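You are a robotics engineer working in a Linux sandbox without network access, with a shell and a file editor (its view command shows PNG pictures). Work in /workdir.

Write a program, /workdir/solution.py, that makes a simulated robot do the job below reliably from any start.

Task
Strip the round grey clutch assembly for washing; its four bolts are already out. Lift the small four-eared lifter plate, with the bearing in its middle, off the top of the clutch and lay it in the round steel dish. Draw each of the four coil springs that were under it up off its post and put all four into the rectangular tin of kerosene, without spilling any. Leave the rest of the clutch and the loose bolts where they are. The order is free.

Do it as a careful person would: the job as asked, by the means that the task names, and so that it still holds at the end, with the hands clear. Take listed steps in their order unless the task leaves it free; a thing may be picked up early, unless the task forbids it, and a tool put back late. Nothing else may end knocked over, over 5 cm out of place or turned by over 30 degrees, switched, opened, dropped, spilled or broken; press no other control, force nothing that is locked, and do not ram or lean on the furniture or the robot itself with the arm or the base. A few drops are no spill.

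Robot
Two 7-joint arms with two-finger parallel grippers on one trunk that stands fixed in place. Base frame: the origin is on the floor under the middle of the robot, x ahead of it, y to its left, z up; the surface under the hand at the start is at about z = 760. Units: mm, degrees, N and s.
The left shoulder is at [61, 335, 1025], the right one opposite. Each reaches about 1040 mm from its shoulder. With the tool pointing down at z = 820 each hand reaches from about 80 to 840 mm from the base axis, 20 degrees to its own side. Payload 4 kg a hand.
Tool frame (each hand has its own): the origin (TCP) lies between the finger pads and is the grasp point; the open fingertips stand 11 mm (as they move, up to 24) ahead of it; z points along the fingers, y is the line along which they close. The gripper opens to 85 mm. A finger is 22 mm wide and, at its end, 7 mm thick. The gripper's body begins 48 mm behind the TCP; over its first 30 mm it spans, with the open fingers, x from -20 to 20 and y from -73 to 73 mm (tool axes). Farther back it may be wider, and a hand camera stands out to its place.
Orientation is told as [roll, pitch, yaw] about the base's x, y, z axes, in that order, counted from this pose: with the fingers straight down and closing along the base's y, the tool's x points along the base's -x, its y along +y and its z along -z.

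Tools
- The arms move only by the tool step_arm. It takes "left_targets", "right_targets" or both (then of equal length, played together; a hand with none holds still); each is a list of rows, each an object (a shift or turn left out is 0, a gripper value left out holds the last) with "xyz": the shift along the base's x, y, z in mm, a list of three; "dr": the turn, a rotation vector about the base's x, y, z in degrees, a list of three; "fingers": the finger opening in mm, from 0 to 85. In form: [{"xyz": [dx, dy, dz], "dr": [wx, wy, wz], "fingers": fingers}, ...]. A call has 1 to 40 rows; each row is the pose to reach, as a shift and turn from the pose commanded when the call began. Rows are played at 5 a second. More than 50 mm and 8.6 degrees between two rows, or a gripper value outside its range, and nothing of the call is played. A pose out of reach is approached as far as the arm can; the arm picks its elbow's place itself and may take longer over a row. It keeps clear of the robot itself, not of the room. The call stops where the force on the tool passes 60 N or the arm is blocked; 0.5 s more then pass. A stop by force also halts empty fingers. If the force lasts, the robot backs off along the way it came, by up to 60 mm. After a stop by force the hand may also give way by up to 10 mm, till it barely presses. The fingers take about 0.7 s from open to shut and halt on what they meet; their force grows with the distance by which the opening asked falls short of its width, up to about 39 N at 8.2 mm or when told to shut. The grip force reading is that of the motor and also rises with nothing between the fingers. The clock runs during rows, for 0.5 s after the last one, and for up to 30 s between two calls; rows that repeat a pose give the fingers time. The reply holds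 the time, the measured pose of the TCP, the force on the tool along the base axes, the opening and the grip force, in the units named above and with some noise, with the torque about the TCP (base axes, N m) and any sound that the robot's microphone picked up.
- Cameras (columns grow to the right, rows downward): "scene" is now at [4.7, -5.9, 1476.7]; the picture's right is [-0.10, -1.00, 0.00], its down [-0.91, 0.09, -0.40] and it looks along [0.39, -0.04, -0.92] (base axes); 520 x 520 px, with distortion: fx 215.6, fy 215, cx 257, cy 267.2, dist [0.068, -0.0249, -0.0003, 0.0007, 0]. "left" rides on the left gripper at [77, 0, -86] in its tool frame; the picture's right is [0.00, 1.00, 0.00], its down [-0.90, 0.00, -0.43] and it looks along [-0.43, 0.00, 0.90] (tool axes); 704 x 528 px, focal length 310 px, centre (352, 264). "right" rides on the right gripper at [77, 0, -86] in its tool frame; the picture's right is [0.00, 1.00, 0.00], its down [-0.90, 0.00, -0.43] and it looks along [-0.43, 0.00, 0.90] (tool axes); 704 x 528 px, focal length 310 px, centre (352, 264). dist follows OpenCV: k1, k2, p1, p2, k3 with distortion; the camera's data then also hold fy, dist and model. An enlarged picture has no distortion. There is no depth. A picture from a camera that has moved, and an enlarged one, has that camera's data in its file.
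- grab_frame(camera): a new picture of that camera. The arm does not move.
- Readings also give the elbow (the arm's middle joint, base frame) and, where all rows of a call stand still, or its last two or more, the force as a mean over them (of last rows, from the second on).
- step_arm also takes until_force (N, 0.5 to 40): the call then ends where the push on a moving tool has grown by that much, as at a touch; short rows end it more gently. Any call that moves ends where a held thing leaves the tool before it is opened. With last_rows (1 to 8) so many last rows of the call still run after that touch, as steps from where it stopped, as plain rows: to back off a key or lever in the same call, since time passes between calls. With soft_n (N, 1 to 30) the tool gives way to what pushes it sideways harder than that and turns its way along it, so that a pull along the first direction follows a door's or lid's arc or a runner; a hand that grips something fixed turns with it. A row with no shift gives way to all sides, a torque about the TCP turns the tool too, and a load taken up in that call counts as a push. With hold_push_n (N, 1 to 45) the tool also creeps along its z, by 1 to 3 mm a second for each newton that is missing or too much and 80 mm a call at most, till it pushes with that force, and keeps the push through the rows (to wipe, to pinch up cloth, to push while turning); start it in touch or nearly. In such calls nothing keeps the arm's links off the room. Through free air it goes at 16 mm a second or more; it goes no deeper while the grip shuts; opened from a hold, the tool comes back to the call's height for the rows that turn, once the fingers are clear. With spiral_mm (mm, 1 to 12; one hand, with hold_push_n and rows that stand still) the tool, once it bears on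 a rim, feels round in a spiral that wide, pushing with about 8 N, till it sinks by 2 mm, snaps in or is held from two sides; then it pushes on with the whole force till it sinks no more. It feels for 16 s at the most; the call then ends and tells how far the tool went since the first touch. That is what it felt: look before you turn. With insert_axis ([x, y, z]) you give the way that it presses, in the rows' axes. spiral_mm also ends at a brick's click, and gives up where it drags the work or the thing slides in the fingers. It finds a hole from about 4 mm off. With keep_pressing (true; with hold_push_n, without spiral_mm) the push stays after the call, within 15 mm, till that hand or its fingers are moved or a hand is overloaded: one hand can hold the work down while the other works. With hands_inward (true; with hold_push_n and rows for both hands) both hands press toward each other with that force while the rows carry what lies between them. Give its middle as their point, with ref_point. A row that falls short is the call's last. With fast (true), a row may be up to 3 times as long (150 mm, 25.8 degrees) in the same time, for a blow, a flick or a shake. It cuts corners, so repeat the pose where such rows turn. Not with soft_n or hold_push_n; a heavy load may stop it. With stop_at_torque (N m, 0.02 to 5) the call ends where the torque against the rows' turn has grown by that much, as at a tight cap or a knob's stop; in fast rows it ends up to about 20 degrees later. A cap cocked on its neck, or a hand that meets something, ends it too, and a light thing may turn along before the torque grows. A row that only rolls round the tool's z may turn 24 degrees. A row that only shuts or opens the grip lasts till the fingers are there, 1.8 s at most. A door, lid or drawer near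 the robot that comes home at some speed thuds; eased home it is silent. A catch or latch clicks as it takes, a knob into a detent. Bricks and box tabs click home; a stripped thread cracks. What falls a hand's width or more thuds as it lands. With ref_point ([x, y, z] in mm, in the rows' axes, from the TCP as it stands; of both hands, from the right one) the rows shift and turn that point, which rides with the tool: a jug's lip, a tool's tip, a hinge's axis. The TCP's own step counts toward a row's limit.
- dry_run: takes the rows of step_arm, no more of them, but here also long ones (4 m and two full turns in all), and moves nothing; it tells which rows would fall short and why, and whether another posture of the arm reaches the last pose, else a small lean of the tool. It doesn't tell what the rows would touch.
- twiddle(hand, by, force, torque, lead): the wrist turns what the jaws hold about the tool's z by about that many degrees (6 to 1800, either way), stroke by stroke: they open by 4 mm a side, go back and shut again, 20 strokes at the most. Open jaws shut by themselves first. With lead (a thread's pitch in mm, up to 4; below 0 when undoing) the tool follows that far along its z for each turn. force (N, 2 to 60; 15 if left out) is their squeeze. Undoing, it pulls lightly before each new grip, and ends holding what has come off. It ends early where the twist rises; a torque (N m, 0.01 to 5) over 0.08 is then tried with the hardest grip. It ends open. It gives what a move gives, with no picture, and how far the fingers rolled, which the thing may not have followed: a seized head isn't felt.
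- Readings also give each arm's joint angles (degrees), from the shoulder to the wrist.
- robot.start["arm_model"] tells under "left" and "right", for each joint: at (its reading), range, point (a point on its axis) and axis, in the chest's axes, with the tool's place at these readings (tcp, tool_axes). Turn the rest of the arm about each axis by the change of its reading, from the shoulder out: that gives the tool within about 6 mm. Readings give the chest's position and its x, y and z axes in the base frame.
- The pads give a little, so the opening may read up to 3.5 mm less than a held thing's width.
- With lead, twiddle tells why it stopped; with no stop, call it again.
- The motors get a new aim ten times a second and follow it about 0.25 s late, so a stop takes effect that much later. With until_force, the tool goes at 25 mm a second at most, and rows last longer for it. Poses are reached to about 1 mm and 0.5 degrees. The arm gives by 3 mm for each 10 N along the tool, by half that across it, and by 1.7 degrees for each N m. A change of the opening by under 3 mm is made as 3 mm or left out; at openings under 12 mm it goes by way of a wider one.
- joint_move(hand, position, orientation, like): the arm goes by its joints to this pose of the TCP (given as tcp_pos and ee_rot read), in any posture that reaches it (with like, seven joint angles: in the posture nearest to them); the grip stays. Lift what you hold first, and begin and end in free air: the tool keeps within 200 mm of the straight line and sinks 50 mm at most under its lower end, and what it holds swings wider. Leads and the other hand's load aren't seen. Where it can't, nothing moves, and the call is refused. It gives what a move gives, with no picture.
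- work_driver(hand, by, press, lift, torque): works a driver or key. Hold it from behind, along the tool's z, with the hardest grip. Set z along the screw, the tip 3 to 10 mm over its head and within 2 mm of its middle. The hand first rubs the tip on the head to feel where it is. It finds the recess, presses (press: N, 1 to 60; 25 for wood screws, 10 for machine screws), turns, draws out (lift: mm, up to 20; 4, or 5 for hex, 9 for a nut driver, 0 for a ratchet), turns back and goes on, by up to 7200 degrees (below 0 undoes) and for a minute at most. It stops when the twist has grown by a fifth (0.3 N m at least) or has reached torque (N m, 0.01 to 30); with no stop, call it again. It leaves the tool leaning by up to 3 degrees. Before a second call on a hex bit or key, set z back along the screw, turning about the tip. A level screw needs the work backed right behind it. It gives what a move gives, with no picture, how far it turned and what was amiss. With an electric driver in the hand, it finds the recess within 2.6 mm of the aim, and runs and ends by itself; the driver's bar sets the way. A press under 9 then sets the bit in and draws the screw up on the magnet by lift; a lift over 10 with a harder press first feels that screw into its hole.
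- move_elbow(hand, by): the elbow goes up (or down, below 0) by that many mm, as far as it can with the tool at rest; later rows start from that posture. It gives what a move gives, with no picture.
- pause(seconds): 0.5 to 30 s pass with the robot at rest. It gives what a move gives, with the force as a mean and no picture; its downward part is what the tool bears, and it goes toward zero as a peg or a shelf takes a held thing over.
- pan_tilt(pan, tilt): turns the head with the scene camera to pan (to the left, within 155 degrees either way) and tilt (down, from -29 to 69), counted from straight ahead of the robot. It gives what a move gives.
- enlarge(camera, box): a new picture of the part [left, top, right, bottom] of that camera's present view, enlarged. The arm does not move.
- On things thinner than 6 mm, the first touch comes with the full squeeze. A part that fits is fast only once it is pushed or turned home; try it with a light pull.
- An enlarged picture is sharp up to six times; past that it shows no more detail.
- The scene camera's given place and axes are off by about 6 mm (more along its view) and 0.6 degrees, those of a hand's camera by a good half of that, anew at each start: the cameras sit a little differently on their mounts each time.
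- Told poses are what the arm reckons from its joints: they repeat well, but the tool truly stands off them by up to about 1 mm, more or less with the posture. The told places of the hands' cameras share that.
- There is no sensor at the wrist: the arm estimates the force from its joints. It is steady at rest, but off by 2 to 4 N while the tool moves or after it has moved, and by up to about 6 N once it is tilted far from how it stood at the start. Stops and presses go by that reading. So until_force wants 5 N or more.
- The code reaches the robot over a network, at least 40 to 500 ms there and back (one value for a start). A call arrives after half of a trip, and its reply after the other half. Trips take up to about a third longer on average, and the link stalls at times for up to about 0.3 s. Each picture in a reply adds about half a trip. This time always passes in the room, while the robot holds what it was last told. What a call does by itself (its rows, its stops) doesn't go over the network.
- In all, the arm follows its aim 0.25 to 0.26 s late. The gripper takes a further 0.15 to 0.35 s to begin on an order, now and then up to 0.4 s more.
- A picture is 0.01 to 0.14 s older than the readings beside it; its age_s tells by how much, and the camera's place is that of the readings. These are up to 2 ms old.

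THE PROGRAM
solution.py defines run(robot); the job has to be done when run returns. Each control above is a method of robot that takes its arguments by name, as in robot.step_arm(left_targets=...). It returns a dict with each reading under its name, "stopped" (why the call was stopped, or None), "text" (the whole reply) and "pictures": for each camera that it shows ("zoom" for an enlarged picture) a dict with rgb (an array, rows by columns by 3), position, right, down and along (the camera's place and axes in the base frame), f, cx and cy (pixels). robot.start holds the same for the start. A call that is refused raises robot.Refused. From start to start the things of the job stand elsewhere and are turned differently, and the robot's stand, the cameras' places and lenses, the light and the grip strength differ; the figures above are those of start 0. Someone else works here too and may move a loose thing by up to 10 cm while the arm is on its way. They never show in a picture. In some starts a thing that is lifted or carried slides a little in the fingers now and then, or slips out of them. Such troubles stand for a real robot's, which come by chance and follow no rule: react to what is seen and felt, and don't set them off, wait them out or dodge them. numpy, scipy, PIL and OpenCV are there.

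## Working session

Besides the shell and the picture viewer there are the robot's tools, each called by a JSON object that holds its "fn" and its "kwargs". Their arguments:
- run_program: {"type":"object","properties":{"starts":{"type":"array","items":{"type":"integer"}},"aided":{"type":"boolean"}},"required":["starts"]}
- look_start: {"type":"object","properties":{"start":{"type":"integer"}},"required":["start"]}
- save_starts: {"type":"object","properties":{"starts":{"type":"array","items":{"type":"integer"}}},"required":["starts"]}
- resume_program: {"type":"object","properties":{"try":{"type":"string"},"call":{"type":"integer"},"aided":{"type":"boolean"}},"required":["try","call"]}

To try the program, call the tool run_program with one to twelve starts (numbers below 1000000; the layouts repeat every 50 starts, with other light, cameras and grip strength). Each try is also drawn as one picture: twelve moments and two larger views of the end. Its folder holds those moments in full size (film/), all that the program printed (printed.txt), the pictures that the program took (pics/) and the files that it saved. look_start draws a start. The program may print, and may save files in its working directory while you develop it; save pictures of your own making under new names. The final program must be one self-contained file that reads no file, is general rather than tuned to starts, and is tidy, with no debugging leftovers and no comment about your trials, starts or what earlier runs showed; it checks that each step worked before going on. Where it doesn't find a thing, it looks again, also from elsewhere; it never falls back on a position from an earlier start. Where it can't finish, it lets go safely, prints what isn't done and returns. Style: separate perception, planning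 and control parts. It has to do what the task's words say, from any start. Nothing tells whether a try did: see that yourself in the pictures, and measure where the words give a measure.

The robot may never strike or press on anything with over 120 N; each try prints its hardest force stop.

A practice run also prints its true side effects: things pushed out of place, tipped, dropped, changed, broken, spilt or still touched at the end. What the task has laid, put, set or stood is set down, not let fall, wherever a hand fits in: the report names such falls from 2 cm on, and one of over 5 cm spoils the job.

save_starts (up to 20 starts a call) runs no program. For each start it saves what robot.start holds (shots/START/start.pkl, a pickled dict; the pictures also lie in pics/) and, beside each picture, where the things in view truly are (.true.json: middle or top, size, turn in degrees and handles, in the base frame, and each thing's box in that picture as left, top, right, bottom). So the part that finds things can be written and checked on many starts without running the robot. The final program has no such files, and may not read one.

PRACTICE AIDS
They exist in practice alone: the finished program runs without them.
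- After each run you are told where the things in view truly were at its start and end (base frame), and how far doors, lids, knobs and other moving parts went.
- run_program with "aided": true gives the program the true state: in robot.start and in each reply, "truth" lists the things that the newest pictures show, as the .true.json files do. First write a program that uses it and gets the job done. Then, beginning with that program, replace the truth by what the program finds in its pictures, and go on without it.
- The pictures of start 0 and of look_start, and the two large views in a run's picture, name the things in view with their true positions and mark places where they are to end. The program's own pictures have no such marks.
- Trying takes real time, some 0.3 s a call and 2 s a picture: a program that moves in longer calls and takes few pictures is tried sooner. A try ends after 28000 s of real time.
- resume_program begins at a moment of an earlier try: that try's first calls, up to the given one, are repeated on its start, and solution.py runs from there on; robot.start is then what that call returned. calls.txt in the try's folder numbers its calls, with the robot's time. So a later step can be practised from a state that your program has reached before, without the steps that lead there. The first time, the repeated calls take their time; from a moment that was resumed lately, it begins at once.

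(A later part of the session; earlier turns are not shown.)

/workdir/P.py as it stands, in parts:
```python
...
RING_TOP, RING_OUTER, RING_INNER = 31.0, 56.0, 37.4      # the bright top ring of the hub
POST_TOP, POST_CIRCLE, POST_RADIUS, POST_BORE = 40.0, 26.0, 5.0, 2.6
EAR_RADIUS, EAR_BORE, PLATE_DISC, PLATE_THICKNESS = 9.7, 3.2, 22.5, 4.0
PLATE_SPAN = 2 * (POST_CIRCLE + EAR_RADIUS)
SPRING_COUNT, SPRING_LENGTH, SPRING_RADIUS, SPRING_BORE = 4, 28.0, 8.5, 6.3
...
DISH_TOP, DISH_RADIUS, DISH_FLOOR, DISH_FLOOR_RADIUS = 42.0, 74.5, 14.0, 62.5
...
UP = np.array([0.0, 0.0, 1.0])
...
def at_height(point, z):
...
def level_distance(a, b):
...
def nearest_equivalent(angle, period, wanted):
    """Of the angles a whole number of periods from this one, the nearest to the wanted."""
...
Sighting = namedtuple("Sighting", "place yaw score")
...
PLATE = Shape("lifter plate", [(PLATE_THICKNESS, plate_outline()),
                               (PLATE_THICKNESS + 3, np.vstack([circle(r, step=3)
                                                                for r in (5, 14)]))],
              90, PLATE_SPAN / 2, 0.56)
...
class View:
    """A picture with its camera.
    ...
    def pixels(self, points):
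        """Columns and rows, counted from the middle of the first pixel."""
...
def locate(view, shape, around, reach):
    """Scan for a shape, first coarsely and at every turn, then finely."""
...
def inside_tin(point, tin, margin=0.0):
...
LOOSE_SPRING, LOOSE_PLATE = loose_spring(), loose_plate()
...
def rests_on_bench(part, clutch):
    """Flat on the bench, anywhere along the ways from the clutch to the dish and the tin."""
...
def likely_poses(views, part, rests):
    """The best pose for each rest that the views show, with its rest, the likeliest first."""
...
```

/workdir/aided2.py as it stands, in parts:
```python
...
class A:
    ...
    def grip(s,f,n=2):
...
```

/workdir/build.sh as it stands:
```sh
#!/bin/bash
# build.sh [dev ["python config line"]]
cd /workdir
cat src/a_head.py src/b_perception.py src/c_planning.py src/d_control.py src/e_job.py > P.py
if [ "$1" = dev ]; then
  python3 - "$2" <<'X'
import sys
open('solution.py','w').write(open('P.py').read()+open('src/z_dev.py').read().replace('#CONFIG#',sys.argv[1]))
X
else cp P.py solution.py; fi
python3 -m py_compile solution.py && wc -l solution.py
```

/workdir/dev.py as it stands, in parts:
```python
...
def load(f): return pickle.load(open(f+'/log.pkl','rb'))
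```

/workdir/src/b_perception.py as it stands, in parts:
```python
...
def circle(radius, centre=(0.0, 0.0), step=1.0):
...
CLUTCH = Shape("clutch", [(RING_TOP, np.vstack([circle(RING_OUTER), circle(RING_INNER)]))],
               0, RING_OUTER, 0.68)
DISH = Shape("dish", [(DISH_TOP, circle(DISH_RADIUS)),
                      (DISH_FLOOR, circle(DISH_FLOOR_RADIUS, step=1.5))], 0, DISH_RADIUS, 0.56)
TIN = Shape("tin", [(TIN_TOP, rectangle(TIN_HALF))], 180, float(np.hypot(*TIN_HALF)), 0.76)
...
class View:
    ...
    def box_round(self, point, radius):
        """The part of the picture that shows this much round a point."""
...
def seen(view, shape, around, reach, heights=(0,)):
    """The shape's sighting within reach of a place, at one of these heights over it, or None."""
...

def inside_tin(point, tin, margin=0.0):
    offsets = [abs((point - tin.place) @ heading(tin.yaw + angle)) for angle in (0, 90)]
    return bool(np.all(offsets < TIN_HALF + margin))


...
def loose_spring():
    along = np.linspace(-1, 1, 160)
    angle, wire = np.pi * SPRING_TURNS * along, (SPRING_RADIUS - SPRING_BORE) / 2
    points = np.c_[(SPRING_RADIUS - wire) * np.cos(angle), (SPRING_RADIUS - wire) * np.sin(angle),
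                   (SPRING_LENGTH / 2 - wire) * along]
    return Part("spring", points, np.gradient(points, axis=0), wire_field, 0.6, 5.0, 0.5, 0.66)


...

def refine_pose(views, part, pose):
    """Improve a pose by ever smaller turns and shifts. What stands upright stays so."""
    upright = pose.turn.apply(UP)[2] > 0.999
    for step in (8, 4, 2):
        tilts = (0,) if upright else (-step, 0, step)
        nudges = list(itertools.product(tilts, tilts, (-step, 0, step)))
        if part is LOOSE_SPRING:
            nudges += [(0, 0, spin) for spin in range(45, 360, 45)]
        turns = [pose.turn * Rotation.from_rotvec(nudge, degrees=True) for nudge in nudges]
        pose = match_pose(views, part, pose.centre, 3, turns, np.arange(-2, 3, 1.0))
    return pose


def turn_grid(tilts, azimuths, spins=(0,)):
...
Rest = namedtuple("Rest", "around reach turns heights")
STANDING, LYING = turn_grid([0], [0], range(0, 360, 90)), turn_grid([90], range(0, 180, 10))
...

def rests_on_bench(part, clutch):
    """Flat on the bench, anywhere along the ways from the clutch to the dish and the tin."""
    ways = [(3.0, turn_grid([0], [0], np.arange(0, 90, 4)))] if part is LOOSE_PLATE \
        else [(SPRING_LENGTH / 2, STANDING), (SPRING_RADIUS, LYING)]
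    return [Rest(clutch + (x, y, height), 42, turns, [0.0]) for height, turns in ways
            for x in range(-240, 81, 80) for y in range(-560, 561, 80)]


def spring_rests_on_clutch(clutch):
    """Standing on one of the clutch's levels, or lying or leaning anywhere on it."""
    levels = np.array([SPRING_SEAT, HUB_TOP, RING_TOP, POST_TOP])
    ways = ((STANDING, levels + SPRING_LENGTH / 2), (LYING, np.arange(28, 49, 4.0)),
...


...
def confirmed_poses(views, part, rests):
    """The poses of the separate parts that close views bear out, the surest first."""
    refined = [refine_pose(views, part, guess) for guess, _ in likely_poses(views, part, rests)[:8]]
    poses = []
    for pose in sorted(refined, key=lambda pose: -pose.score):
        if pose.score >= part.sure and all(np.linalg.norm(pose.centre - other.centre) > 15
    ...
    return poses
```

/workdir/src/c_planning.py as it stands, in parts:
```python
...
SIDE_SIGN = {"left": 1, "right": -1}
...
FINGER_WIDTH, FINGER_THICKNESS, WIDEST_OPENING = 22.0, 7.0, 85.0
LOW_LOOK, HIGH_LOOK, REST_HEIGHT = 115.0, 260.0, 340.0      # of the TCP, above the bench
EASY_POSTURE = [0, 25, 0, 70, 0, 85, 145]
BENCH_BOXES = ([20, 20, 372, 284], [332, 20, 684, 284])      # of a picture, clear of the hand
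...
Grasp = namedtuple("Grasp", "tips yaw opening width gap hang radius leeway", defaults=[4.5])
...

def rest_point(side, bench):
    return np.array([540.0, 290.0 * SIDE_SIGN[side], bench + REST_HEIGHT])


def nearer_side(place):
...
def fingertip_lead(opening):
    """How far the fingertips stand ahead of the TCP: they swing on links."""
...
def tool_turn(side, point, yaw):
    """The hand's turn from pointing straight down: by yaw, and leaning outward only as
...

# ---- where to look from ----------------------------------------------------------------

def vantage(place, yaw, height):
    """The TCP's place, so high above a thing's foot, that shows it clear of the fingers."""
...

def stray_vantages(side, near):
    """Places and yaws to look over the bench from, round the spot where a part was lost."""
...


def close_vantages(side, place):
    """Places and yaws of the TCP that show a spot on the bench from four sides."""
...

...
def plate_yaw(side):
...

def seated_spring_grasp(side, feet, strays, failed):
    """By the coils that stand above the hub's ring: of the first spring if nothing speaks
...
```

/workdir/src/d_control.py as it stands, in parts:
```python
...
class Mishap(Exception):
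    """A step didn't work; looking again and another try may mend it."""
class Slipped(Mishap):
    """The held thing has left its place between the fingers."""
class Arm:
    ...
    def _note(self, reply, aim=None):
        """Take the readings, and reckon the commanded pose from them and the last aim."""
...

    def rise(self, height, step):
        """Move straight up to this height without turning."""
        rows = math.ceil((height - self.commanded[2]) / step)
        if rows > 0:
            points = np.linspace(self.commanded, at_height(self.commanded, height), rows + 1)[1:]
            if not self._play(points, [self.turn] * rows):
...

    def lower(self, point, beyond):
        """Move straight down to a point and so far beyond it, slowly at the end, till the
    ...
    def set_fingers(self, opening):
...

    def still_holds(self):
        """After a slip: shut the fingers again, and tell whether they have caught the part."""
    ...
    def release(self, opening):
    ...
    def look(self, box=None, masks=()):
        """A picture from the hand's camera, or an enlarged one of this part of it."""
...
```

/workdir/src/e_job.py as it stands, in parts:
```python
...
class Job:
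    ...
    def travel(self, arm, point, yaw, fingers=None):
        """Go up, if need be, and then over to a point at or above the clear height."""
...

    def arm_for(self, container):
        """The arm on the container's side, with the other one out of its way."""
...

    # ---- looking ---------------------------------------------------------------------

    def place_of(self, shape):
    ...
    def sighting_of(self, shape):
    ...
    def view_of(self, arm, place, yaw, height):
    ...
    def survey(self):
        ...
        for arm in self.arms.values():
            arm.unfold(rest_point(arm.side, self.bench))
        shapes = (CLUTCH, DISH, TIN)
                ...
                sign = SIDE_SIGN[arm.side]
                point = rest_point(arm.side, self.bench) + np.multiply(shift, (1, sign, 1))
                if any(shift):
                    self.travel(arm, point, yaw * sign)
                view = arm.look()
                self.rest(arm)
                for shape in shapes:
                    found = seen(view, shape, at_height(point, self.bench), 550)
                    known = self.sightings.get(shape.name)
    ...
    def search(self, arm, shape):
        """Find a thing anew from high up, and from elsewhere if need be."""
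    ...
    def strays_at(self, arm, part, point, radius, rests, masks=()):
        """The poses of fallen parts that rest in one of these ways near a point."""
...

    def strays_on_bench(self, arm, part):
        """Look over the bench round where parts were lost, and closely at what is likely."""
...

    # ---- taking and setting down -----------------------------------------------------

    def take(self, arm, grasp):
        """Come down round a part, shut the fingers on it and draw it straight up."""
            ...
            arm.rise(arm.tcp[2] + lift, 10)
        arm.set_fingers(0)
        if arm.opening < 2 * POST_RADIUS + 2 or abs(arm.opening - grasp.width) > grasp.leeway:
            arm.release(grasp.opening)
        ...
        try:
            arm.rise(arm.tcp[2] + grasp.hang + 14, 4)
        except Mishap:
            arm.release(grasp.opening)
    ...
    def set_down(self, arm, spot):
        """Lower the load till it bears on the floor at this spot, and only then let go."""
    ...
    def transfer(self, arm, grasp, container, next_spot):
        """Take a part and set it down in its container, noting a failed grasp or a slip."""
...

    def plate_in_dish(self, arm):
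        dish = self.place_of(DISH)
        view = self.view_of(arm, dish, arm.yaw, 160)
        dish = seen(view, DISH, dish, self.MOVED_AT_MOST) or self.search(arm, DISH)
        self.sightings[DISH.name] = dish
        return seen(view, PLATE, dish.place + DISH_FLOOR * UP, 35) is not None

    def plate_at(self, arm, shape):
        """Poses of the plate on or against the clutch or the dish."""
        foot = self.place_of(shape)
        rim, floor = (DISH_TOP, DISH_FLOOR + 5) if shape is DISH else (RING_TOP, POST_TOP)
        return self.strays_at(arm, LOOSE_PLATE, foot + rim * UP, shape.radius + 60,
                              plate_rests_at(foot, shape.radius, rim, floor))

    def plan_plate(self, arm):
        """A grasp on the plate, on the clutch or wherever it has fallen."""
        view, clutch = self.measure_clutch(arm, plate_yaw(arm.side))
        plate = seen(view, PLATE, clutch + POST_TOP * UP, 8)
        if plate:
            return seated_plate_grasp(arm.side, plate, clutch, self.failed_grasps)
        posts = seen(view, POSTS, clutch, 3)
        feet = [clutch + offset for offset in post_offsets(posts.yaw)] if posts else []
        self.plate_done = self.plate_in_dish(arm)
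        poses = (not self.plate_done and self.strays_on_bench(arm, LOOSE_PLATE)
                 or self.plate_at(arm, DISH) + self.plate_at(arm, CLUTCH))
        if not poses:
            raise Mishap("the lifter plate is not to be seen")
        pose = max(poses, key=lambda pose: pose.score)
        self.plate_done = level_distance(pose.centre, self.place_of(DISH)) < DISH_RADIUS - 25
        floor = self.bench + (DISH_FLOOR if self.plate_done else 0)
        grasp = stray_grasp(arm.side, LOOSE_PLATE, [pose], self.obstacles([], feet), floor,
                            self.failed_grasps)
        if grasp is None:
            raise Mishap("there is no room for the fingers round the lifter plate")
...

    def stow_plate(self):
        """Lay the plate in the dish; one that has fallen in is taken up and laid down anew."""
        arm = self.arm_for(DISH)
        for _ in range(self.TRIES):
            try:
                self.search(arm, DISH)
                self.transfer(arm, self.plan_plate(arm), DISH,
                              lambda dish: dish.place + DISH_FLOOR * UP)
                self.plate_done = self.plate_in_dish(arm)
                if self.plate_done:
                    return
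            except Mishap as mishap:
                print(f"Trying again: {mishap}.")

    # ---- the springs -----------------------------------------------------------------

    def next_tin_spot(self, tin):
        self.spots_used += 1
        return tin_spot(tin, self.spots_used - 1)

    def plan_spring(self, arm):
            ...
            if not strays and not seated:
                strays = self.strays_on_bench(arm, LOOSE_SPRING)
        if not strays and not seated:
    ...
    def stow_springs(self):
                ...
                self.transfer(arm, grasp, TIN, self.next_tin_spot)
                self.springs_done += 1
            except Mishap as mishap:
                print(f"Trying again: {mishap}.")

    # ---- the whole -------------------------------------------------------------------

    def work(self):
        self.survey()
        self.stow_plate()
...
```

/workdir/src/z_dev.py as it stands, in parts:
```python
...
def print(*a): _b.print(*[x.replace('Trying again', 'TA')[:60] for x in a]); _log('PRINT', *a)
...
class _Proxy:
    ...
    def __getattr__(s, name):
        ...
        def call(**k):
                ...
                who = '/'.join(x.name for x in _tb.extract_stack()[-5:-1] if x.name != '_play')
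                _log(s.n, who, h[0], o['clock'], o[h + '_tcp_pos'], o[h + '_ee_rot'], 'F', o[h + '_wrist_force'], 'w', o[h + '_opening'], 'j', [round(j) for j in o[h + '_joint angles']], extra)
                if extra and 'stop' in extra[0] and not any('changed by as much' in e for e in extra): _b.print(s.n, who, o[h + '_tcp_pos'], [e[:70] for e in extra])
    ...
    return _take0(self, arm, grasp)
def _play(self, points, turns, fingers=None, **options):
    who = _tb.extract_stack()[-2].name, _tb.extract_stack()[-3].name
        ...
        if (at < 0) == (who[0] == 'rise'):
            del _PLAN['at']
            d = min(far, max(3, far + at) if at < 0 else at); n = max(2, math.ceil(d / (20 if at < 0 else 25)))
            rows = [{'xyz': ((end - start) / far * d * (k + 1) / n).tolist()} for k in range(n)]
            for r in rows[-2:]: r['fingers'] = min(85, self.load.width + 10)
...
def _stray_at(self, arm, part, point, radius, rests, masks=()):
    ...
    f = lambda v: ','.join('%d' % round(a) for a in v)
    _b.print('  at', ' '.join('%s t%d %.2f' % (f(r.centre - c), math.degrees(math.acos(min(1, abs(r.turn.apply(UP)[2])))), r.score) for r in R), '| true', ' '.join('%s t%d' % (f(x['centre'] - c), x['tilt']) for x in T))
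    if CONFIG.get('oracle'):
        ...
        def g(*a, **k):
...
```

View /workdir/start0/pics/000_scene.png

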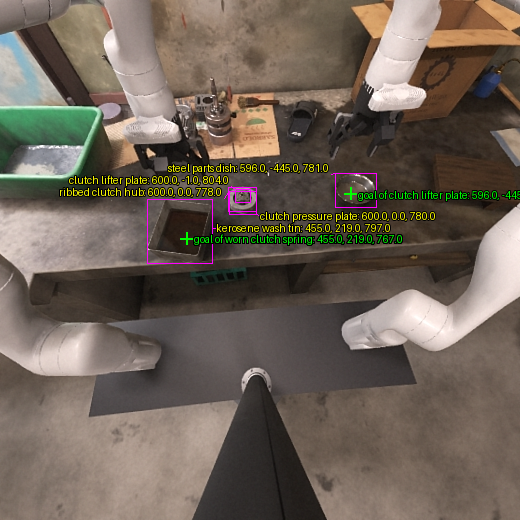

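```bash
cd /workdir && python3 - <<'X'
import pickle,glob
m=pickle.load(open(glob.glob('shots/*/start.pkl')[0],'rb'))['arm_model']['left'];print(m['range'])
X
cat > t16.py <<'X'
import pickle,time,sys,itertools
import P
from P import *
from multiprocessing import Pool
D=[d for d in pickle.load(open('strays.pkl','rb')) if d['truth']['centre'][2]<776 and d['truth']['centre'][2]!=772]
def face(v,c):
    a=np.linspace(0,2*np.pi,56,endpoint=False);out=[]
    def ring(r):
        uv=v.pixels(c+r*np.c_[np.cos(a),np.sin(a),0*a]);return map_coordinates(v.shade,[uv[:,1],uv[:,0]],order=1)
    s=np.array([ring(r) for r in(8,9,10)])
    return round(float(np.abs(s-np.roll(s,3,1)).mean()),2),round(float(s.mean()-ring(19).mean()),2)
def one(d):
    cv2.setNumThreads(1);c=np.array(d['truth']['centre'],float)
    spring='spring' in d['name'];part=(LOOSE_SPRING if spring else LOOSE_PLATE)._replace(likely=0)
    setattr(P,'LOOSE_SPRING' if spring else 'LOOSE_PLATE',part)
    R=[g for k in(1,2) for g,r in likely_poses([View(d['wide'][k],d['mount'],85)],part,rests_on_bench(part,d['clutch']))]
    tin=Sighting(at_height(d['tin']['centre'],760),d['tin']['yaw'],1)
    tr=max([g.score for g in R if level_distance(g.centre,c)<9],default=0)
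    fa=max([g for g in R if min(level_distance(g.centre,s['centre']) for s in d['all']+[d['truth']])>25 and not inside_tin(g.centre,tin) and level_distance(g.centre,d['clutch'])>59 and level_distance(g.centre,d['dish']['centre'])>64],key=lambda g:g.score)
    s=f"{d['name'][-6:]} t{d['truth']['tilt']} {tr:.2f} false {fa.score:.2f} {(fa.centre-d['clutch']).round()} dish {level_distance(fa.centre,d['dish']['centre']):.0f}"
    if not spring:
        for k in(0,1):
            v=View(d['close'][k],d['mount'],85);p=max((locate(v,PLATE,at_height(c,760+h),10) for h in(0,4)),key=lambda s:s.score);s+=f" {p.score:.2f}{face(v,p.place+6*UP)}"
    return s
for s in Pool(2).imap(one,D): print(s)
X
python3 t16.py
```

```text
[[-175.0, 175.0], [-126.0, 126.0], [-175.0, 175.0], [2.0, 145.0], [-175.0, 175.0], [-117.0, 117.0], [-175.0, 175.0]]
 plate t4 0.78 false 0.25 [ 41. -94.   3.] dish 354 0.86(0.18, -0.08) 0.76(0.29, -0.09)
spring t90 0.88 false 0.39 [-94. 122.   8.] dish 574
 plate t180 0.85 false 0.28 [ -55. -280.    3.] dish 79 0.94(0.03, -0.84) 0.77(0.06, -0.84)
spring t90 0.89 false 0.46 [ 72. 442.   8.] dish 757
spring t0 1.00 false 0.46 [ 65. 460.   8.] dish 774
spring t0 1.00 false 0.44 [ 73. 452.   8.] dish 767
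spring t0 0.43 false 0.46 [ 72. 443.   8.] dish 758
 plate t180 0.82 false 0.24 [  40. -270.    3.] dish 73 0.94(0.06, -0.85) 0.73(0.03, -0.8)
 plate t0 0.80 false 0.31 [ -34. -139.    3.] dish 235 0.94(0.48, -0.41) 0.73(0.5, -0.27)
spring t0 1.00 false 0.59 [ 32. 195.  14.] dish 573
spring t90 0.89 false 0.84 [-33. -93.  14.] dish 279
spring t0 0.97 false 0.71 [-27. -79.  14.] dish 183
 plate t180 0.87 false 0.28 [ -55. -103.    3.] dish 166 0.94(0.07, -0.87) 0.72(0.07, -0.84)
spring t90 1.00 false 0.64 [-45. -79.  14.] dish 216
spring t0 1.00 false 0.53 [-121.  229.    8.] dish 488
 plate t0 0.90 false 0.28 [  87. -281.    3.] dish 184 0.94(0.28, -0.14) 0.79(0.3, -0.13)
spring t0 1.00 false 0.45 [ 66. 528.   8.] dish 993
spring t90 0.93 false 0.60 [ 83. 282.  14.] dish 747
 plate t0 0.82 false 0.28 [ 39. -84.   3.] dish 116 0.93(0.37, -0.27) 0.74(0.39, -0.23)
spring t0 1.00 false 0.72 [  5. -77.  14.] dish 114
```

```bash
cd /workdir && python3 - <<'X'
p='src/b_perception.py';s=open(p).read()
s=s.replace('''def inside_tin(''','''def upside_down(view, plate):
    """From above, the plate's bearing shows its balls; from below, a dark and even seal."""
    def shades(radius):
        ring = circle(radius, plate.place, radius / 9)[:, :2]
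        uv = view.pixels(np.c_[ring, np.full(len(ring), plate.place[2] + PLATE_THICKNESS + 2)])
        return map_coordinates(view.shade, [uv[:, 1], uv[:, 0]], order=1)

    race = np.array([shades(radius) for radius in (8, 9, 10)])
    unevenness = np.abs(race - np.roll(race, 3, axis=1)).mean()
    return unevenness < 0.3 * (shades(19).mean() - race.mean())


def inside_tin(''')
i=s.index('def rests_on_bench');j=s.index('def spring_rests_on_clutch')
s=s[:i]+'''def rests_on_bench(part, clutch, container):
    """Flat on the bench, anywhere near the way from the clutch to the part's container."""
    ways = [(3.0, turn_grid([0], [0], np.arange(0, 90, 4)))] if part is LOOSE_PLATE \\
        else [(SPRING_LENGTH / 2, STANDING), (SPRING_RADIUS, LYING)]
    route = np.linspace(clutch, container, 20)
    tiles = [clutch + (x, y, 0) for x in range(-320, 161, 80) for y in range(-640, 641, 80)]
    return [Rest(tile + height * UP, 42, turns, [0.0]) for height, turns in ways for tile in tiles
            if np.linalg.norm(route - tile, axis=1).min() < 175]


'''+s[j:]
s=s.replace("0.6, 5.0, 0.5, 0.66)","0.6, 5.0, 0.58, 0.66)")
s=s.replace('''    for pose in sorted(refined, key=lambda pose: -pose.score):''','''    for pose in sorted(refined, key=lambda pose: -pose.score - 0.06 * is_upright(pose)):''')
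s=s.replace('''that close views bear out, the surest first."""''','''that close views bear out, the likeliest first."""''')
s=s.replace('''def refine_pose(views, part, pose):''','''def is_upright(pose):
    return pose.turn.apply(UP)[2] > 0.999


def refine_pose(views, part, pose):''')
s=s.replace('''    upright = pose.turn.apply(UP)[2] > 0.999
    for step''','''    upright = is_upright(pose)
    for step''')
open(p,'w').write(s)

p='src/c_planning.py';s=open(p).read()
s=s.replace('''def rest_point(side, bench):
    return np.array([540.0, 290.0 * SIDE_SIGN[side], bench + REST_HEIGHT])
''','''def survey_point(side, bench):
    return np.array([540.0, 290.0 * SIDE_SIGN[side], bench + REST_HEIGHT])


def rest_point(side, bench):
    return np.array([440.0, 470.0 * SIDE_SIGN[side], bench + REST_HEIGHT])
''')
s=s.replace('''# ---- where to look from''','''def route(side, start, start_turn, start_yaw, point, yaw, step):
    """Points, turns and yaws along a straight line, in steps that the arm can play."""
    astray = (start_turn * tool_turn(side, start, start_yaw).inv()).as_rotvec()
    fewest = math.ceil(max(1, np.linalg.norm(point - start) / step, abs(yaw - start_yaw) / 7))
    for rows in itertools.count(fewest):
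        shares = np.arange(1, rows + 1) / rows
        points = [start + share * (point - start) for share in shares]
        yaws = start_yaw + shares * (yaw - start_yaw)
        turns = [Rotation.from_rotvec((1 - share) * astray) * tool_turn(side, p, y)
                 for share, p, y in zip(shares, points, yaws)]
        if all((after * before.inv()).magnitude() < math.radians(7.8)
               for before, after in zip([start_turn] + turns, turns)):
            return points, turns, yaws


def handover_pose(side, bench, back):
    """The TCP's place and turn for a hand that points level at the other one, its fingers
    crosswise to that one's, from so far before their meeting point."""
    sign = SIDE_SIGN[side]
    return (np.array([520.0, sign * back, bench + HIGH_LOOK]),
            Rotation.from_euler("xy", [-90 * sign, 45 + 90 * (side == "left")], degrees=True))


# ---- where to look from''')
s=s.replace('''def seated_spring_grasp(''','''def dished_plate_grasp(side, plate, dish):
    """Across the tips of two opposite ears, with the fingertips just over the dish's floor."""
    gap = 0.7
    return Grasp(at_height(plate.place, dish[2] + DISH_FLOOR + gap),
                 nearest_equivalent(plate.yaw, 90, plate_yaw(side)), WIDEST_OPENING, PLATE_SPAN,
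                 gap, 0.0, PLATE_SPAN / 2)


def seated_spring_grasp(''')
open(p,'w').write(s)

p='src/d_control.py';s=open(p).read()
i=s.index('    def _play');j=s.index('    def rise')
s=s[:i]+'''    def _check_load(self, reply):
        if self.load is not None and (self.opening < self.load.width - 6
                                      or "left the tool" in (reply["stopped"] or "")):
            raise Slipped("the part slipped in the fingers")

    def _play(self, points, turns, fingers=None, **options):
        """Play one call through these poses; tells whether it ran to its end."""
        rows = [{"xyz": (point - self.commanded).tolist(),
                 "dr": (turn * self.turn.inv()).as_rotvec(degrees=True).tolist()}
                for point, turn in zip(points, turns)]
        if fingers is not None:
            rows = [dict(row, fingers=fingers) for row in rows]
        reply = self.robot.step_arm(**{self.side + "_targets": rows}, **options)
        self._note(reply, None if reply["stopped"] else points[-1])
        self._check_load(reply)
        return not reply["stopped"]

    def swing(self, point, turn):
        """Go by the joints to a pose, in a posture that leaves room for later moves."""
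        try:
            reply = self.robot.joint_move(hand=self.side, position=point.tolist(), like=EASY_POSTURE,
                                          orientation=turn.as_euler("xyz", degrees=True).tolist())
        except self.robot.Refused as refusal:
            raise Mishap(f"the {self.side} arm finds no way there") from refusal
        self._note(reply)
        self._check_load(reply)
        if np.linalg.norm(point - self.tcp) > 8:
            raise Mishap(f"the {self.side} hand didn't get where it was sent")

    def unfold(self, point):
        """From any posture, bring the hand to this point with its fingers down."""
        try:
            self.swing(point, Rotation.identity())
            self.yaw = 0.0
        except Slipped:
            self.yaw = 0.0
            raise
        except Mishap:
            self.glide(point, 0.0)

    def glide(self, point, yaw, fingers=None):
        """Move in a straight line through free air."""
        points, turns, yaws = route(self.side, self.commanded, self.turn, self.yaw, point, yaw,
                                    step=25 if self.load else 40)
        for first in range(0, len(points), self.ROWS_PER_CALL):
            part = slice(first, first + self.ROWS_PER_CALL)
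            try:
                free = self._play(points[part], turns[part], fingers)
            finally:
                self.yaw = nearest_equivalent(self.turn.as_euler("xyz", degrees=True)[2],
                                              360, yaws[part][-1])
            if not free or np.linalg.norm(points[part][-1] - self.tcp) > 8:
                raise Mishap(f"the {self.side} hand didn't get where it was sent")

    def slide(self, point, step, **options):
        """Move in a straight line without turning."""
        rows = max(1, math.ceil(np.linalg.norm(point - self.commanded) / step))
        points = np.linspace(self.commanded, point, rows + 1)[1:]
        if not self._play(points, [self.turn] * rows, **options):
            raise Mishap(f"the {self.side} hand was held back")

'''+s[j:]
i=s.index('    def rise');j=s.index('    def lower')
s=s[:i]+'''    def rise(self, height, step):
        if height > self.commanded[2]:
            self.slide(at_height(self.commanded, height), step)

'''+s[j:]
s=s.replace('''    def still_holds(self):''','''    def grip(self, grasp):
        """Shut the fingers, and see by their opening that they hold the part."""
        self.set_fingers(0)
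        if self.opening < 2 * POST_RADIUS + 2 or abs(self.opening - grasp.width) > grasp.leeway:
            self.release(grasp.opening)
            raise Mishap("the fingers didn't shut on the part")
        self.load = grasp._replace(width=self.opening)

    def still_holds(self):''')
open(p,'w').write(s)

p='src/e_job.py';s=open(p).read()
i=s.index("        arm.set_fingers(0)\n        if arm.opening");j=s.index("        try:\n            arm.rise(arm.tcp[2] + grasp.hang")
s=s[:i]+"        arm.grip(grasp)\n"+s[j:]
s=s.replace("arm.unfold(rest_point(arm.side, self.bench))","arm.unfold(survey_point(arm.side, self.bench))")
s=s.replace('''                point = rest_point(arm.side, self.bench) + np.multiply(shift, (1, sign, 1))
                if any(shift):
                    self.travel(arm, point, yaw * sign)
                view = arm.look()
                self.rest(arm)
''','''                if any(shift):
                    self.rest(self.other_than(arm))
                    self.travel(arm, survey_point(arm.side, self.bench)
                                + np.multiply(shift, (1, sign, 1)), yaw * sign)
                view = arm.look()
''')
i=s.index("    def arm_for");j=s.index("    # ---- looking")
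s=s[:i]+'''    def other_than(self, arm):
        return next(other for other in self.arms.values() if other is not arm)

    def arm_for(self, container):
        """The arm on the container's side, with the other one out of its way."""
        arm = self.arms[nearer_side(self.place_of(container))]
        self.rest(self.other_than(arm))
        return arm

'''+s[j:]
i=s.index("    def strays_on_bench");j=s.index("    # ---- taking and")
s=s[:i]+'''    def strays_on_bench(self, arm, part, container):
        """Look over the bench round where parts were lost, and closely at what is likely."""
        clutch, tin = self.place_of(CLUTCH), self.sighting_of(TIN)
        rests = rests_on_bench(part, clutch, self.place_of(container))
        ruled_out = [(clutch, RING_OUTER + 3), (self.place_of(DISH), DISH_RADIUS - 10)]
        for place, yaw in stray_vantages(arm.side, self.slips, clutch, self.place_of(container)):
            self.travel(arm, vantage(place, yaw, HIGH_LOOK), yaw, WIDEST_OPENING)
            hints = [(guess, rest) for box in BENCH_BOXES
                     for guess, rest in likely_poses([arm.look(box)], part, rests)
                     if not inside_tin(guess.centre, tin)
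                     and all(level_distance(guess.centre, spot) > span for spot, span in ruled_out)]
            if hints:
                guess, rest = max(hints, key=lambda hint: hint[0].score)
                poses = self.strays_at(arm, part, guess.centre, 55,
                                       [rest._replace(around=guess.centre, reach=14)])
                if poses:
                    return poses
                ruled_out.append((guess.centre, 15))
        return []

'''+s[j:]
s=s.replace("self.strays_on_bench(arm, LOOSE_PLATE)","self.strays_on_bench(arm, LOOSE_PLATE, DISH)").replace("self.strays_on_bench(arm, LOOSE_SPRING)","self.strays_on_bench(arm, LOOSE_SPRING, TIN)")
i=s.index("    def plate_in_dish");j=s.index("    def plate_at")
s=s[:i]+'''    def plate_in_dish(self, arm):
        """The plate's sighting in the dish, or None; notes whether the plate is there."""
        dish = self.place_of(DISH)
        view = self.view_of(arm, dish, arm.yaw, 160)
        dish = seen(view, DISH, dish, self.MOVED_AT_MOST) or self.search(arm, DISH)
        self.sightings[DISH.name] = dish
        plate = seen(view, PLATE, dish.place + DISH_FLOOR * UP, 40, (0, PLATE_THICKNESS))
        self.plate_done = plate is not None
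        return plate

    def turn_over(self, giver, plate):
        """Take the plate out of the dish and pass it from hand to hand, which turns it over;
        then lay it on the clutch's posts, where the first hand can take it again."""
        taker = self.other_than(giver)
        grasp = dished_plate_grasp(giver.side, plate, self.place_of(DISH))
        back = fingertip_lead(PLATE_SPAN) - HANDOVER_OVERLAP / 2
        self.take(giver, grasp)
        self.plate_done = False
        self.travel(giver, at_height(giver.tcp, self.bench + HIGH_LOOK), giver.yaw)
        try:
            giver.swing(*handover_pose(giver.side, self.bench, back))
            taker.swing(*handover_pose(taker.side, self.bench, back + 70))
            taker.slide(handover_pose(taker.side, self.bench, back)[0], 5, until_force=8)
            taker.grip(grasp)
            giver.release(WIDEST_OPENING)
        finally:
            empty, holding = (taker, giver) if giver.load else (giver, taker)
            empty.slide(empty.tcp + empty.turn.apply(90 * UP), 15)
            empty.unfold(rest_point(empty.side, self.bench))
            holding.unfold(self.place_of(CLUTCH) + (-80, 0, HIGH_LOOK))
        self.set_down(taker, self.place_of(CLUTCH) + (POST_TOP - 4) * UP)

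'''+s[j:]
s=s.replace('''        self.plate_done = self.plate_in_dish(arm)
        poses = (not self.plate_done and''','''        poses = (not self.plate_in_dish(arm) and''')
i=s.index("    def stow_plate");j=s.index("    # ---- the springs")
s=s[:i]+'''    def stow_plate(self):
        """Lay the plate in the dish, right way up. One that has fallen in is laid down anew."""
        for tries_left in range(self.TRIES + 2, 0, -1):
            try:
                arm = self.arm_for(DISH)
                self.search(arm, DISH)
                self.transfer(arm, self.plan_plate(arm), DISH,
                              lambda dish: dish.place + DISH_FLOOR * UP)
                plate = self.plate_in_dish(arm)
                if plate is None:
                    raise Mishap("the lifter plate isn't seen in the dish")
                view = arm.look(arm.look().box_round(plate.place, PLATE_SPAN))
                if tries_left < 3 or not upside_down(view, plate):
                    return
                self.turn_over(arm, plate)
            except Mishap as mishap:
                print(f"Trying again: {mishap}.")

'''+s[j:]
s=s.replace('''                self.springs_done += 1
            except Mishap as mishap:''','''                self.springs_done += 1
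            except Slipped as mishap:
                if inside_tin(arm.tcp, self.sighting_of(TIN), -25):
                    self.slips.pop()
                    self.springs_done += 1
                else:
                    print(f"Trying again: {mishap}.")
            except Mishap as mishap:''')
open(p,'w').write(s)

p='src/c_planning.py';s=open(p).read()
i=s.index("def stray_vantages");j=s.index("def close_vantages")
s=s[:i]+'''def stray_vantages(side, slips, clutch, container):
    """Places and yaws to look over the bench from: where parts slipped, then along their way."""
    places = [at_height(slip, clutch[2]) for slip in slips[::-1]] \\
        + list(np.linspace(clutch, container, 3))
    return [(place, yaw * SIDE_SIGN[side]) for place in places for yaw in (140, 50)]


'''+s[j:]
s=s.replace("EASY_POSTURE = [0","HANDOVER_OVERLAP = 11.5      # of the two hands' fingertips, with the plate between\nEASY_POSTURE = [0")
open(p,'w').write(s)

p='src/z_dev.py';s=open(p).read()
s=s.replace("            del _PLAN['at']\n","            del _PLAN['at']\n            if at > 1000: at = far - (at - 1000)\n")
s=s.replace("    _b.print('  at',","    if R or T: _b.print('  at',").replace("r.score) for r in R), '| true'","r.score) for r in R[:2]), '| true'")
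s=s.replace("'j', [round(j)","'e', round(o[h + '_elbow'][2]), 'j', [round(j)")
open(p,'w').write(s)
X
./build.sh dev "CONFIG.update(plate=1, plate_at=(1040,1085))"
```

```text
1458 solution.py
```

{"fn": "run_program", "kwargs": {"starts": [153,155,156], "aided": true}}

```text
start 153: the program crashed; ended at 5 s after 3 calls; force stops 0; side effects: none; picture: runs/014_start153/film.png
truly, at the start (base frame, mm): clutch lifter plate middle [650.0, 49.0, 804.0], turned -90.0 degrees; parts dish top [593.0, -316.0, 774.0], turned 113.0 degrees; worn clutch spring middle [668.0, 32.0, 785.0], turned -90.0 degrees; kerosene wash tin middle [615.0, 320.0, 797.0], turned 74.0 degrees; worn clutch spring middle [668.0, 68.0, 785.0], turned -90.0 degrees; worn clutch spring middle [632.0, 68.0, 785.0], turned -90.0 degrees; worn clutch spring middle [632.0, 32.0, 785.0], turned -90.0 degrees; lifter bearing ring middle [650.0, 50.0, 804.0], turned to 0.0 degrees (shut 0.0, open 360.0); steel parts dish middle [593.0, -316.0, 781.0], turned 113.0 degrees; ribbed clutch hub middle [650.0, 50.0, 778.0], turned -90.0 degrees; clutch pressure plate middle [650.0, 50.0, 780.0], turned -90.0 degrees
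truly, at the end (base frame, mm): clutch lifter plate middle [650.0, 49.0, 804.0], turned -90.0 degrees; parts dish top [593.0, -316.0, 774.0], turned 113.0 degrees; worn clutch spring middle [668.0, 32.0, 785.0], turned -90.0 degrees; kerosene wash tin middle [615.0, 320.0, 797.0], turned 74.0 degrees; worn clutch spring middle [668.0, 68.0, 785.0], turned -90.0 degrees; worn clutch spring middle [632.0, 68.0, 785.0], turned -90.0 degrees; worn clutch spring middle [632.0, 32.0, 785.0], turned -90.0 degrees; steel parts dish middle [593.0, -316.0, 781.0], turned 113.0 degrees; lifter bearing ring middle [650.0, 50.0, 804.0], turned to 0.0 degrees (shut 0.0, open 360.0); ribbed clutch hub middle [650.0, 50.0, 778.0], turned -90.0 degrees; clutch pressure plate middle [650.0, 50.0, 780.0], turned -90.0 degrees
truly, parts that move: lifter bearing ring turns from 0 (shut) to 360 (open) degrees: 0 at the start, 0 to 0 on the way, 0 at the end
clock 4.4 calls 3
Traceback (most recent call last):
  File "solution.py", line 1455, in run
    try: _run(p)
         ~~~~^^^
  File "solution.py", line 1351, in run
    job.work()
    ~~~~~~~~^^
  File "solution.py", line 1326, in work
    self.survey()
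    ~~~~~~~~~~~^^
  File "solution.py", line 1018, in survey
    found = seen(view, shape, at_height(point, self.bench), 550)
                                        ^^^^^
NameError: name 'point' is not defined. Did you mean: 'print'?

start 155: the program crashed; ended at 4 s after 3 calls; force stops 0; side effects: none; picture: runs/014_start155/film.png
truly, at the start (base frame, mm): clutch lifter plate middle [600.0, -1.0, 804.0], turned -90.0 degrees; parts dish top [515.0, -155.0, 774.0], turned 2.0 degrees; worn clutch spring middle [618.0, -19.0, 785.0], turned -90.0 degrees; kerosene wash tin middle [530.0, 317.0, 797.0], turned -131.0 degrees; worn clutch spring middle [618.0, 18.0, 785.0], turned -90.0 degrees; worn clutch spring middle [582.0, 18.0, 785.0], turned -90.0 degrees; worn clutch spring middle [582.0, -19.0, 785.0], turned -90.0 degrees; steel parts dish middle [515.0, -155.0, 781.0], turned 2.0 degrees; lifter bearing ring middle [600.0, 0.0, 804.0], turned to 0.0 degrees (shut 0.0, open 360.0); ribbed clutch hub middle [600.0, 0.0, 778.0], turned -90.0 degrees
truly, at the end (base frame, mm): clutch lifter plate middle [600.0, -1.0, 804.0], turned -90.0 degrees; parts dish top [515.0, -155.0, 774.0], turned 2.0 degrees; worn clutch spring middle [618.0, -19.0, 785.0], turned -90.0 degrees; kerosene wash tin middle [530.0, 317.0, 797.0], turned -131.0 degrees; worn clutch spring middle [618.0, 18.0, 785.0], turned -90.0 degrees; worn clutch spring middle [582.0, 18.0, 785.0], turned -90.0 degrees; worn clutch spring middle [582.0, -19.0, 785.0], turned -90.0 degrees; steel parts dish middle [515.0, -155.0, 781.0], turned 2.0 degrees; clutch bolt middle [740.0, -119.0, 771.0], turned -90.0 degrees; lifter bearing ring middle [600.0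, 0.0, 804.0], turned to 0.0 degrees (shut 0.0, open 360.0); clutch bolt middle [778.0, -164.0, 765.0], turned -5.0 degrees; ribbed clutch hub middle [600.0, 0.0, 778.0], turned -90.0 degrees; clutch bolt middle [803.0, -164.0, 765.0], turned 57.0 degrees; clutch pressure plate middle [600.0, 0.0, 780.0], turned -90.0 degrees
truly, parts that move: lifter bearing ring turns from 0 (shut) to 360 (open) degrees: 0 at the start, 0 to 0 on the way, 0 at the end
clock 3.7 calls 3
Traceback (most recent call last):
  File "solution.py", line 1455, in run
    try: _run(p)
         ~~~~^^^
  File "solution.py", line 1351, in run
    job.work()
    ~~~~~~~~^^
  File "solution.py", line 1326, in work
    self.survey()
    ~~~~~~~~~~~^^
  File "solution.py", line 1018, in survey
    found = seen(view, shape, at_height(point, self.bench), 550)
                                        ^^^^^
NameError: name 'point' is not defined. Did you mean: 'print'?

start 156: the program crashed; ended at 5 s after 3 calls; force stops 0; side effects: none; picture: runs/014_start156/film.png
truly, at the start (base frame, mm): clutch lifter plate middle [550.0, -51.0, 804.0], turned -90.0 degrees; parts dish top [425.0, -406.0, 774.0], turned -175.0 degrees; worn clutch spring middle [568.0, -69.0, 785.0], turned -90.0 degrees; kerosene wash tin middle [467.0, 185.0, 797.0], turned 9.0 degrees; worn clutch spring middle [568.0, -32.0, 785.0], turned -90.0 degrees; worn clutch spring middle [532.0, -32.0, 785.0], turned -90.0 degrees; worn clutch spring middle [532.0, -68.0, 785.0], turned -90.0 degrees; lifter bearing ring middle [550.0, -50.0, 804.0], turned to 0.0 degrees (shut 0.0, open 360.0); steel parts dish middle [425.0, -406.0, 781.0], turned -175.0 degrees; ribbed clutch hub middle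 [550.0, -50.0, 778.0], turned -90.0 degrees; clutch bolt middle [690.0, -169.0, 771.0], turned -90.0 degrees; clutch pressure plate middle [550.0, -50.0, 780.0], turned -90.0 degrees; clutch bolt middle [728.0, -214.0, 765.0], turned -5.0 degrees; clutch bolt middle [753.0, -214.0, 765.0], turned 57.0 degrees; clutch bolt middle [756.0, -173.0, 765.0], turned 35.0 degrees
truly, at the end (base frame, mm): clutch lifter plate middle [550.0, -51.0, 804.0], turned -90.0 degrees; parts dish top [425.0, -406.0, 774.0], turned -175.0 degrees; worn clutch spring middle [568.0, -69.0, 785.0], turned -90.0 degrees; kerosene wash tin middle [467.0, 185.0, 797.0], turned 9.0 degrees; worn clutch spring middle [568.0, -32.0, 785.0], turned -90.0 degrees; worn clutch spring middle [532.0, -32.0, 785.0], turned -90.0 degrees; worn clutch spring middle [532.0, -68.0, 785.0], turned -90.0 degrees; steel parts dish middle [425.0, -406.0, 781.0], turned -175.0 degrees; clutch bolt middle [690.0, -169.0, 771.0], turned -90.0 degrees; lifter bearing ring middle [550.0, -50.0, 804.0], turned to 0.0 degrees (shut 0.0, open 360.0); clutch bolt middle [728.0, -214.0, 765.0], turned -5.0 degrees; ribbed clutch hub middle [550.0, -50.0, 778.0], turned -90.0 degrees; clutch bolt middle [753.0, -214.0, 765.0], turned 57.0 degrees; clutch pressure plate middle [550.0, -50.0, 780.0], turned -90.0 degrees; clutch bolt middle [756.0, -173.0, 765.0], turned 35.0 degrees
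truly, parts that move: lifter bearing ring turns from 0 (shut) to 360 (open) degrees: 0 at the start, 0 to 0 on the way, 0 at the end
clock 4.7 calls 3
Traceback (most recent call last):
  File "solution.py", line 1455, in run
    try: _run(p)
         ~~~~^^^
  File "solution.py", line 1351, in run
    job.work()
    ~~~~~~~~^^
  File "solution.py", line 1326, in work
    self.survey()
    ~~~~~~~~~~~^^
  File "solution.py", line 1018, in survey
    found = seen(view, shape, at_height(point, self.bench), 550)
                                        ^^^^^
NameError: name 'point' is not defined. Did you mean: 'print'?
```

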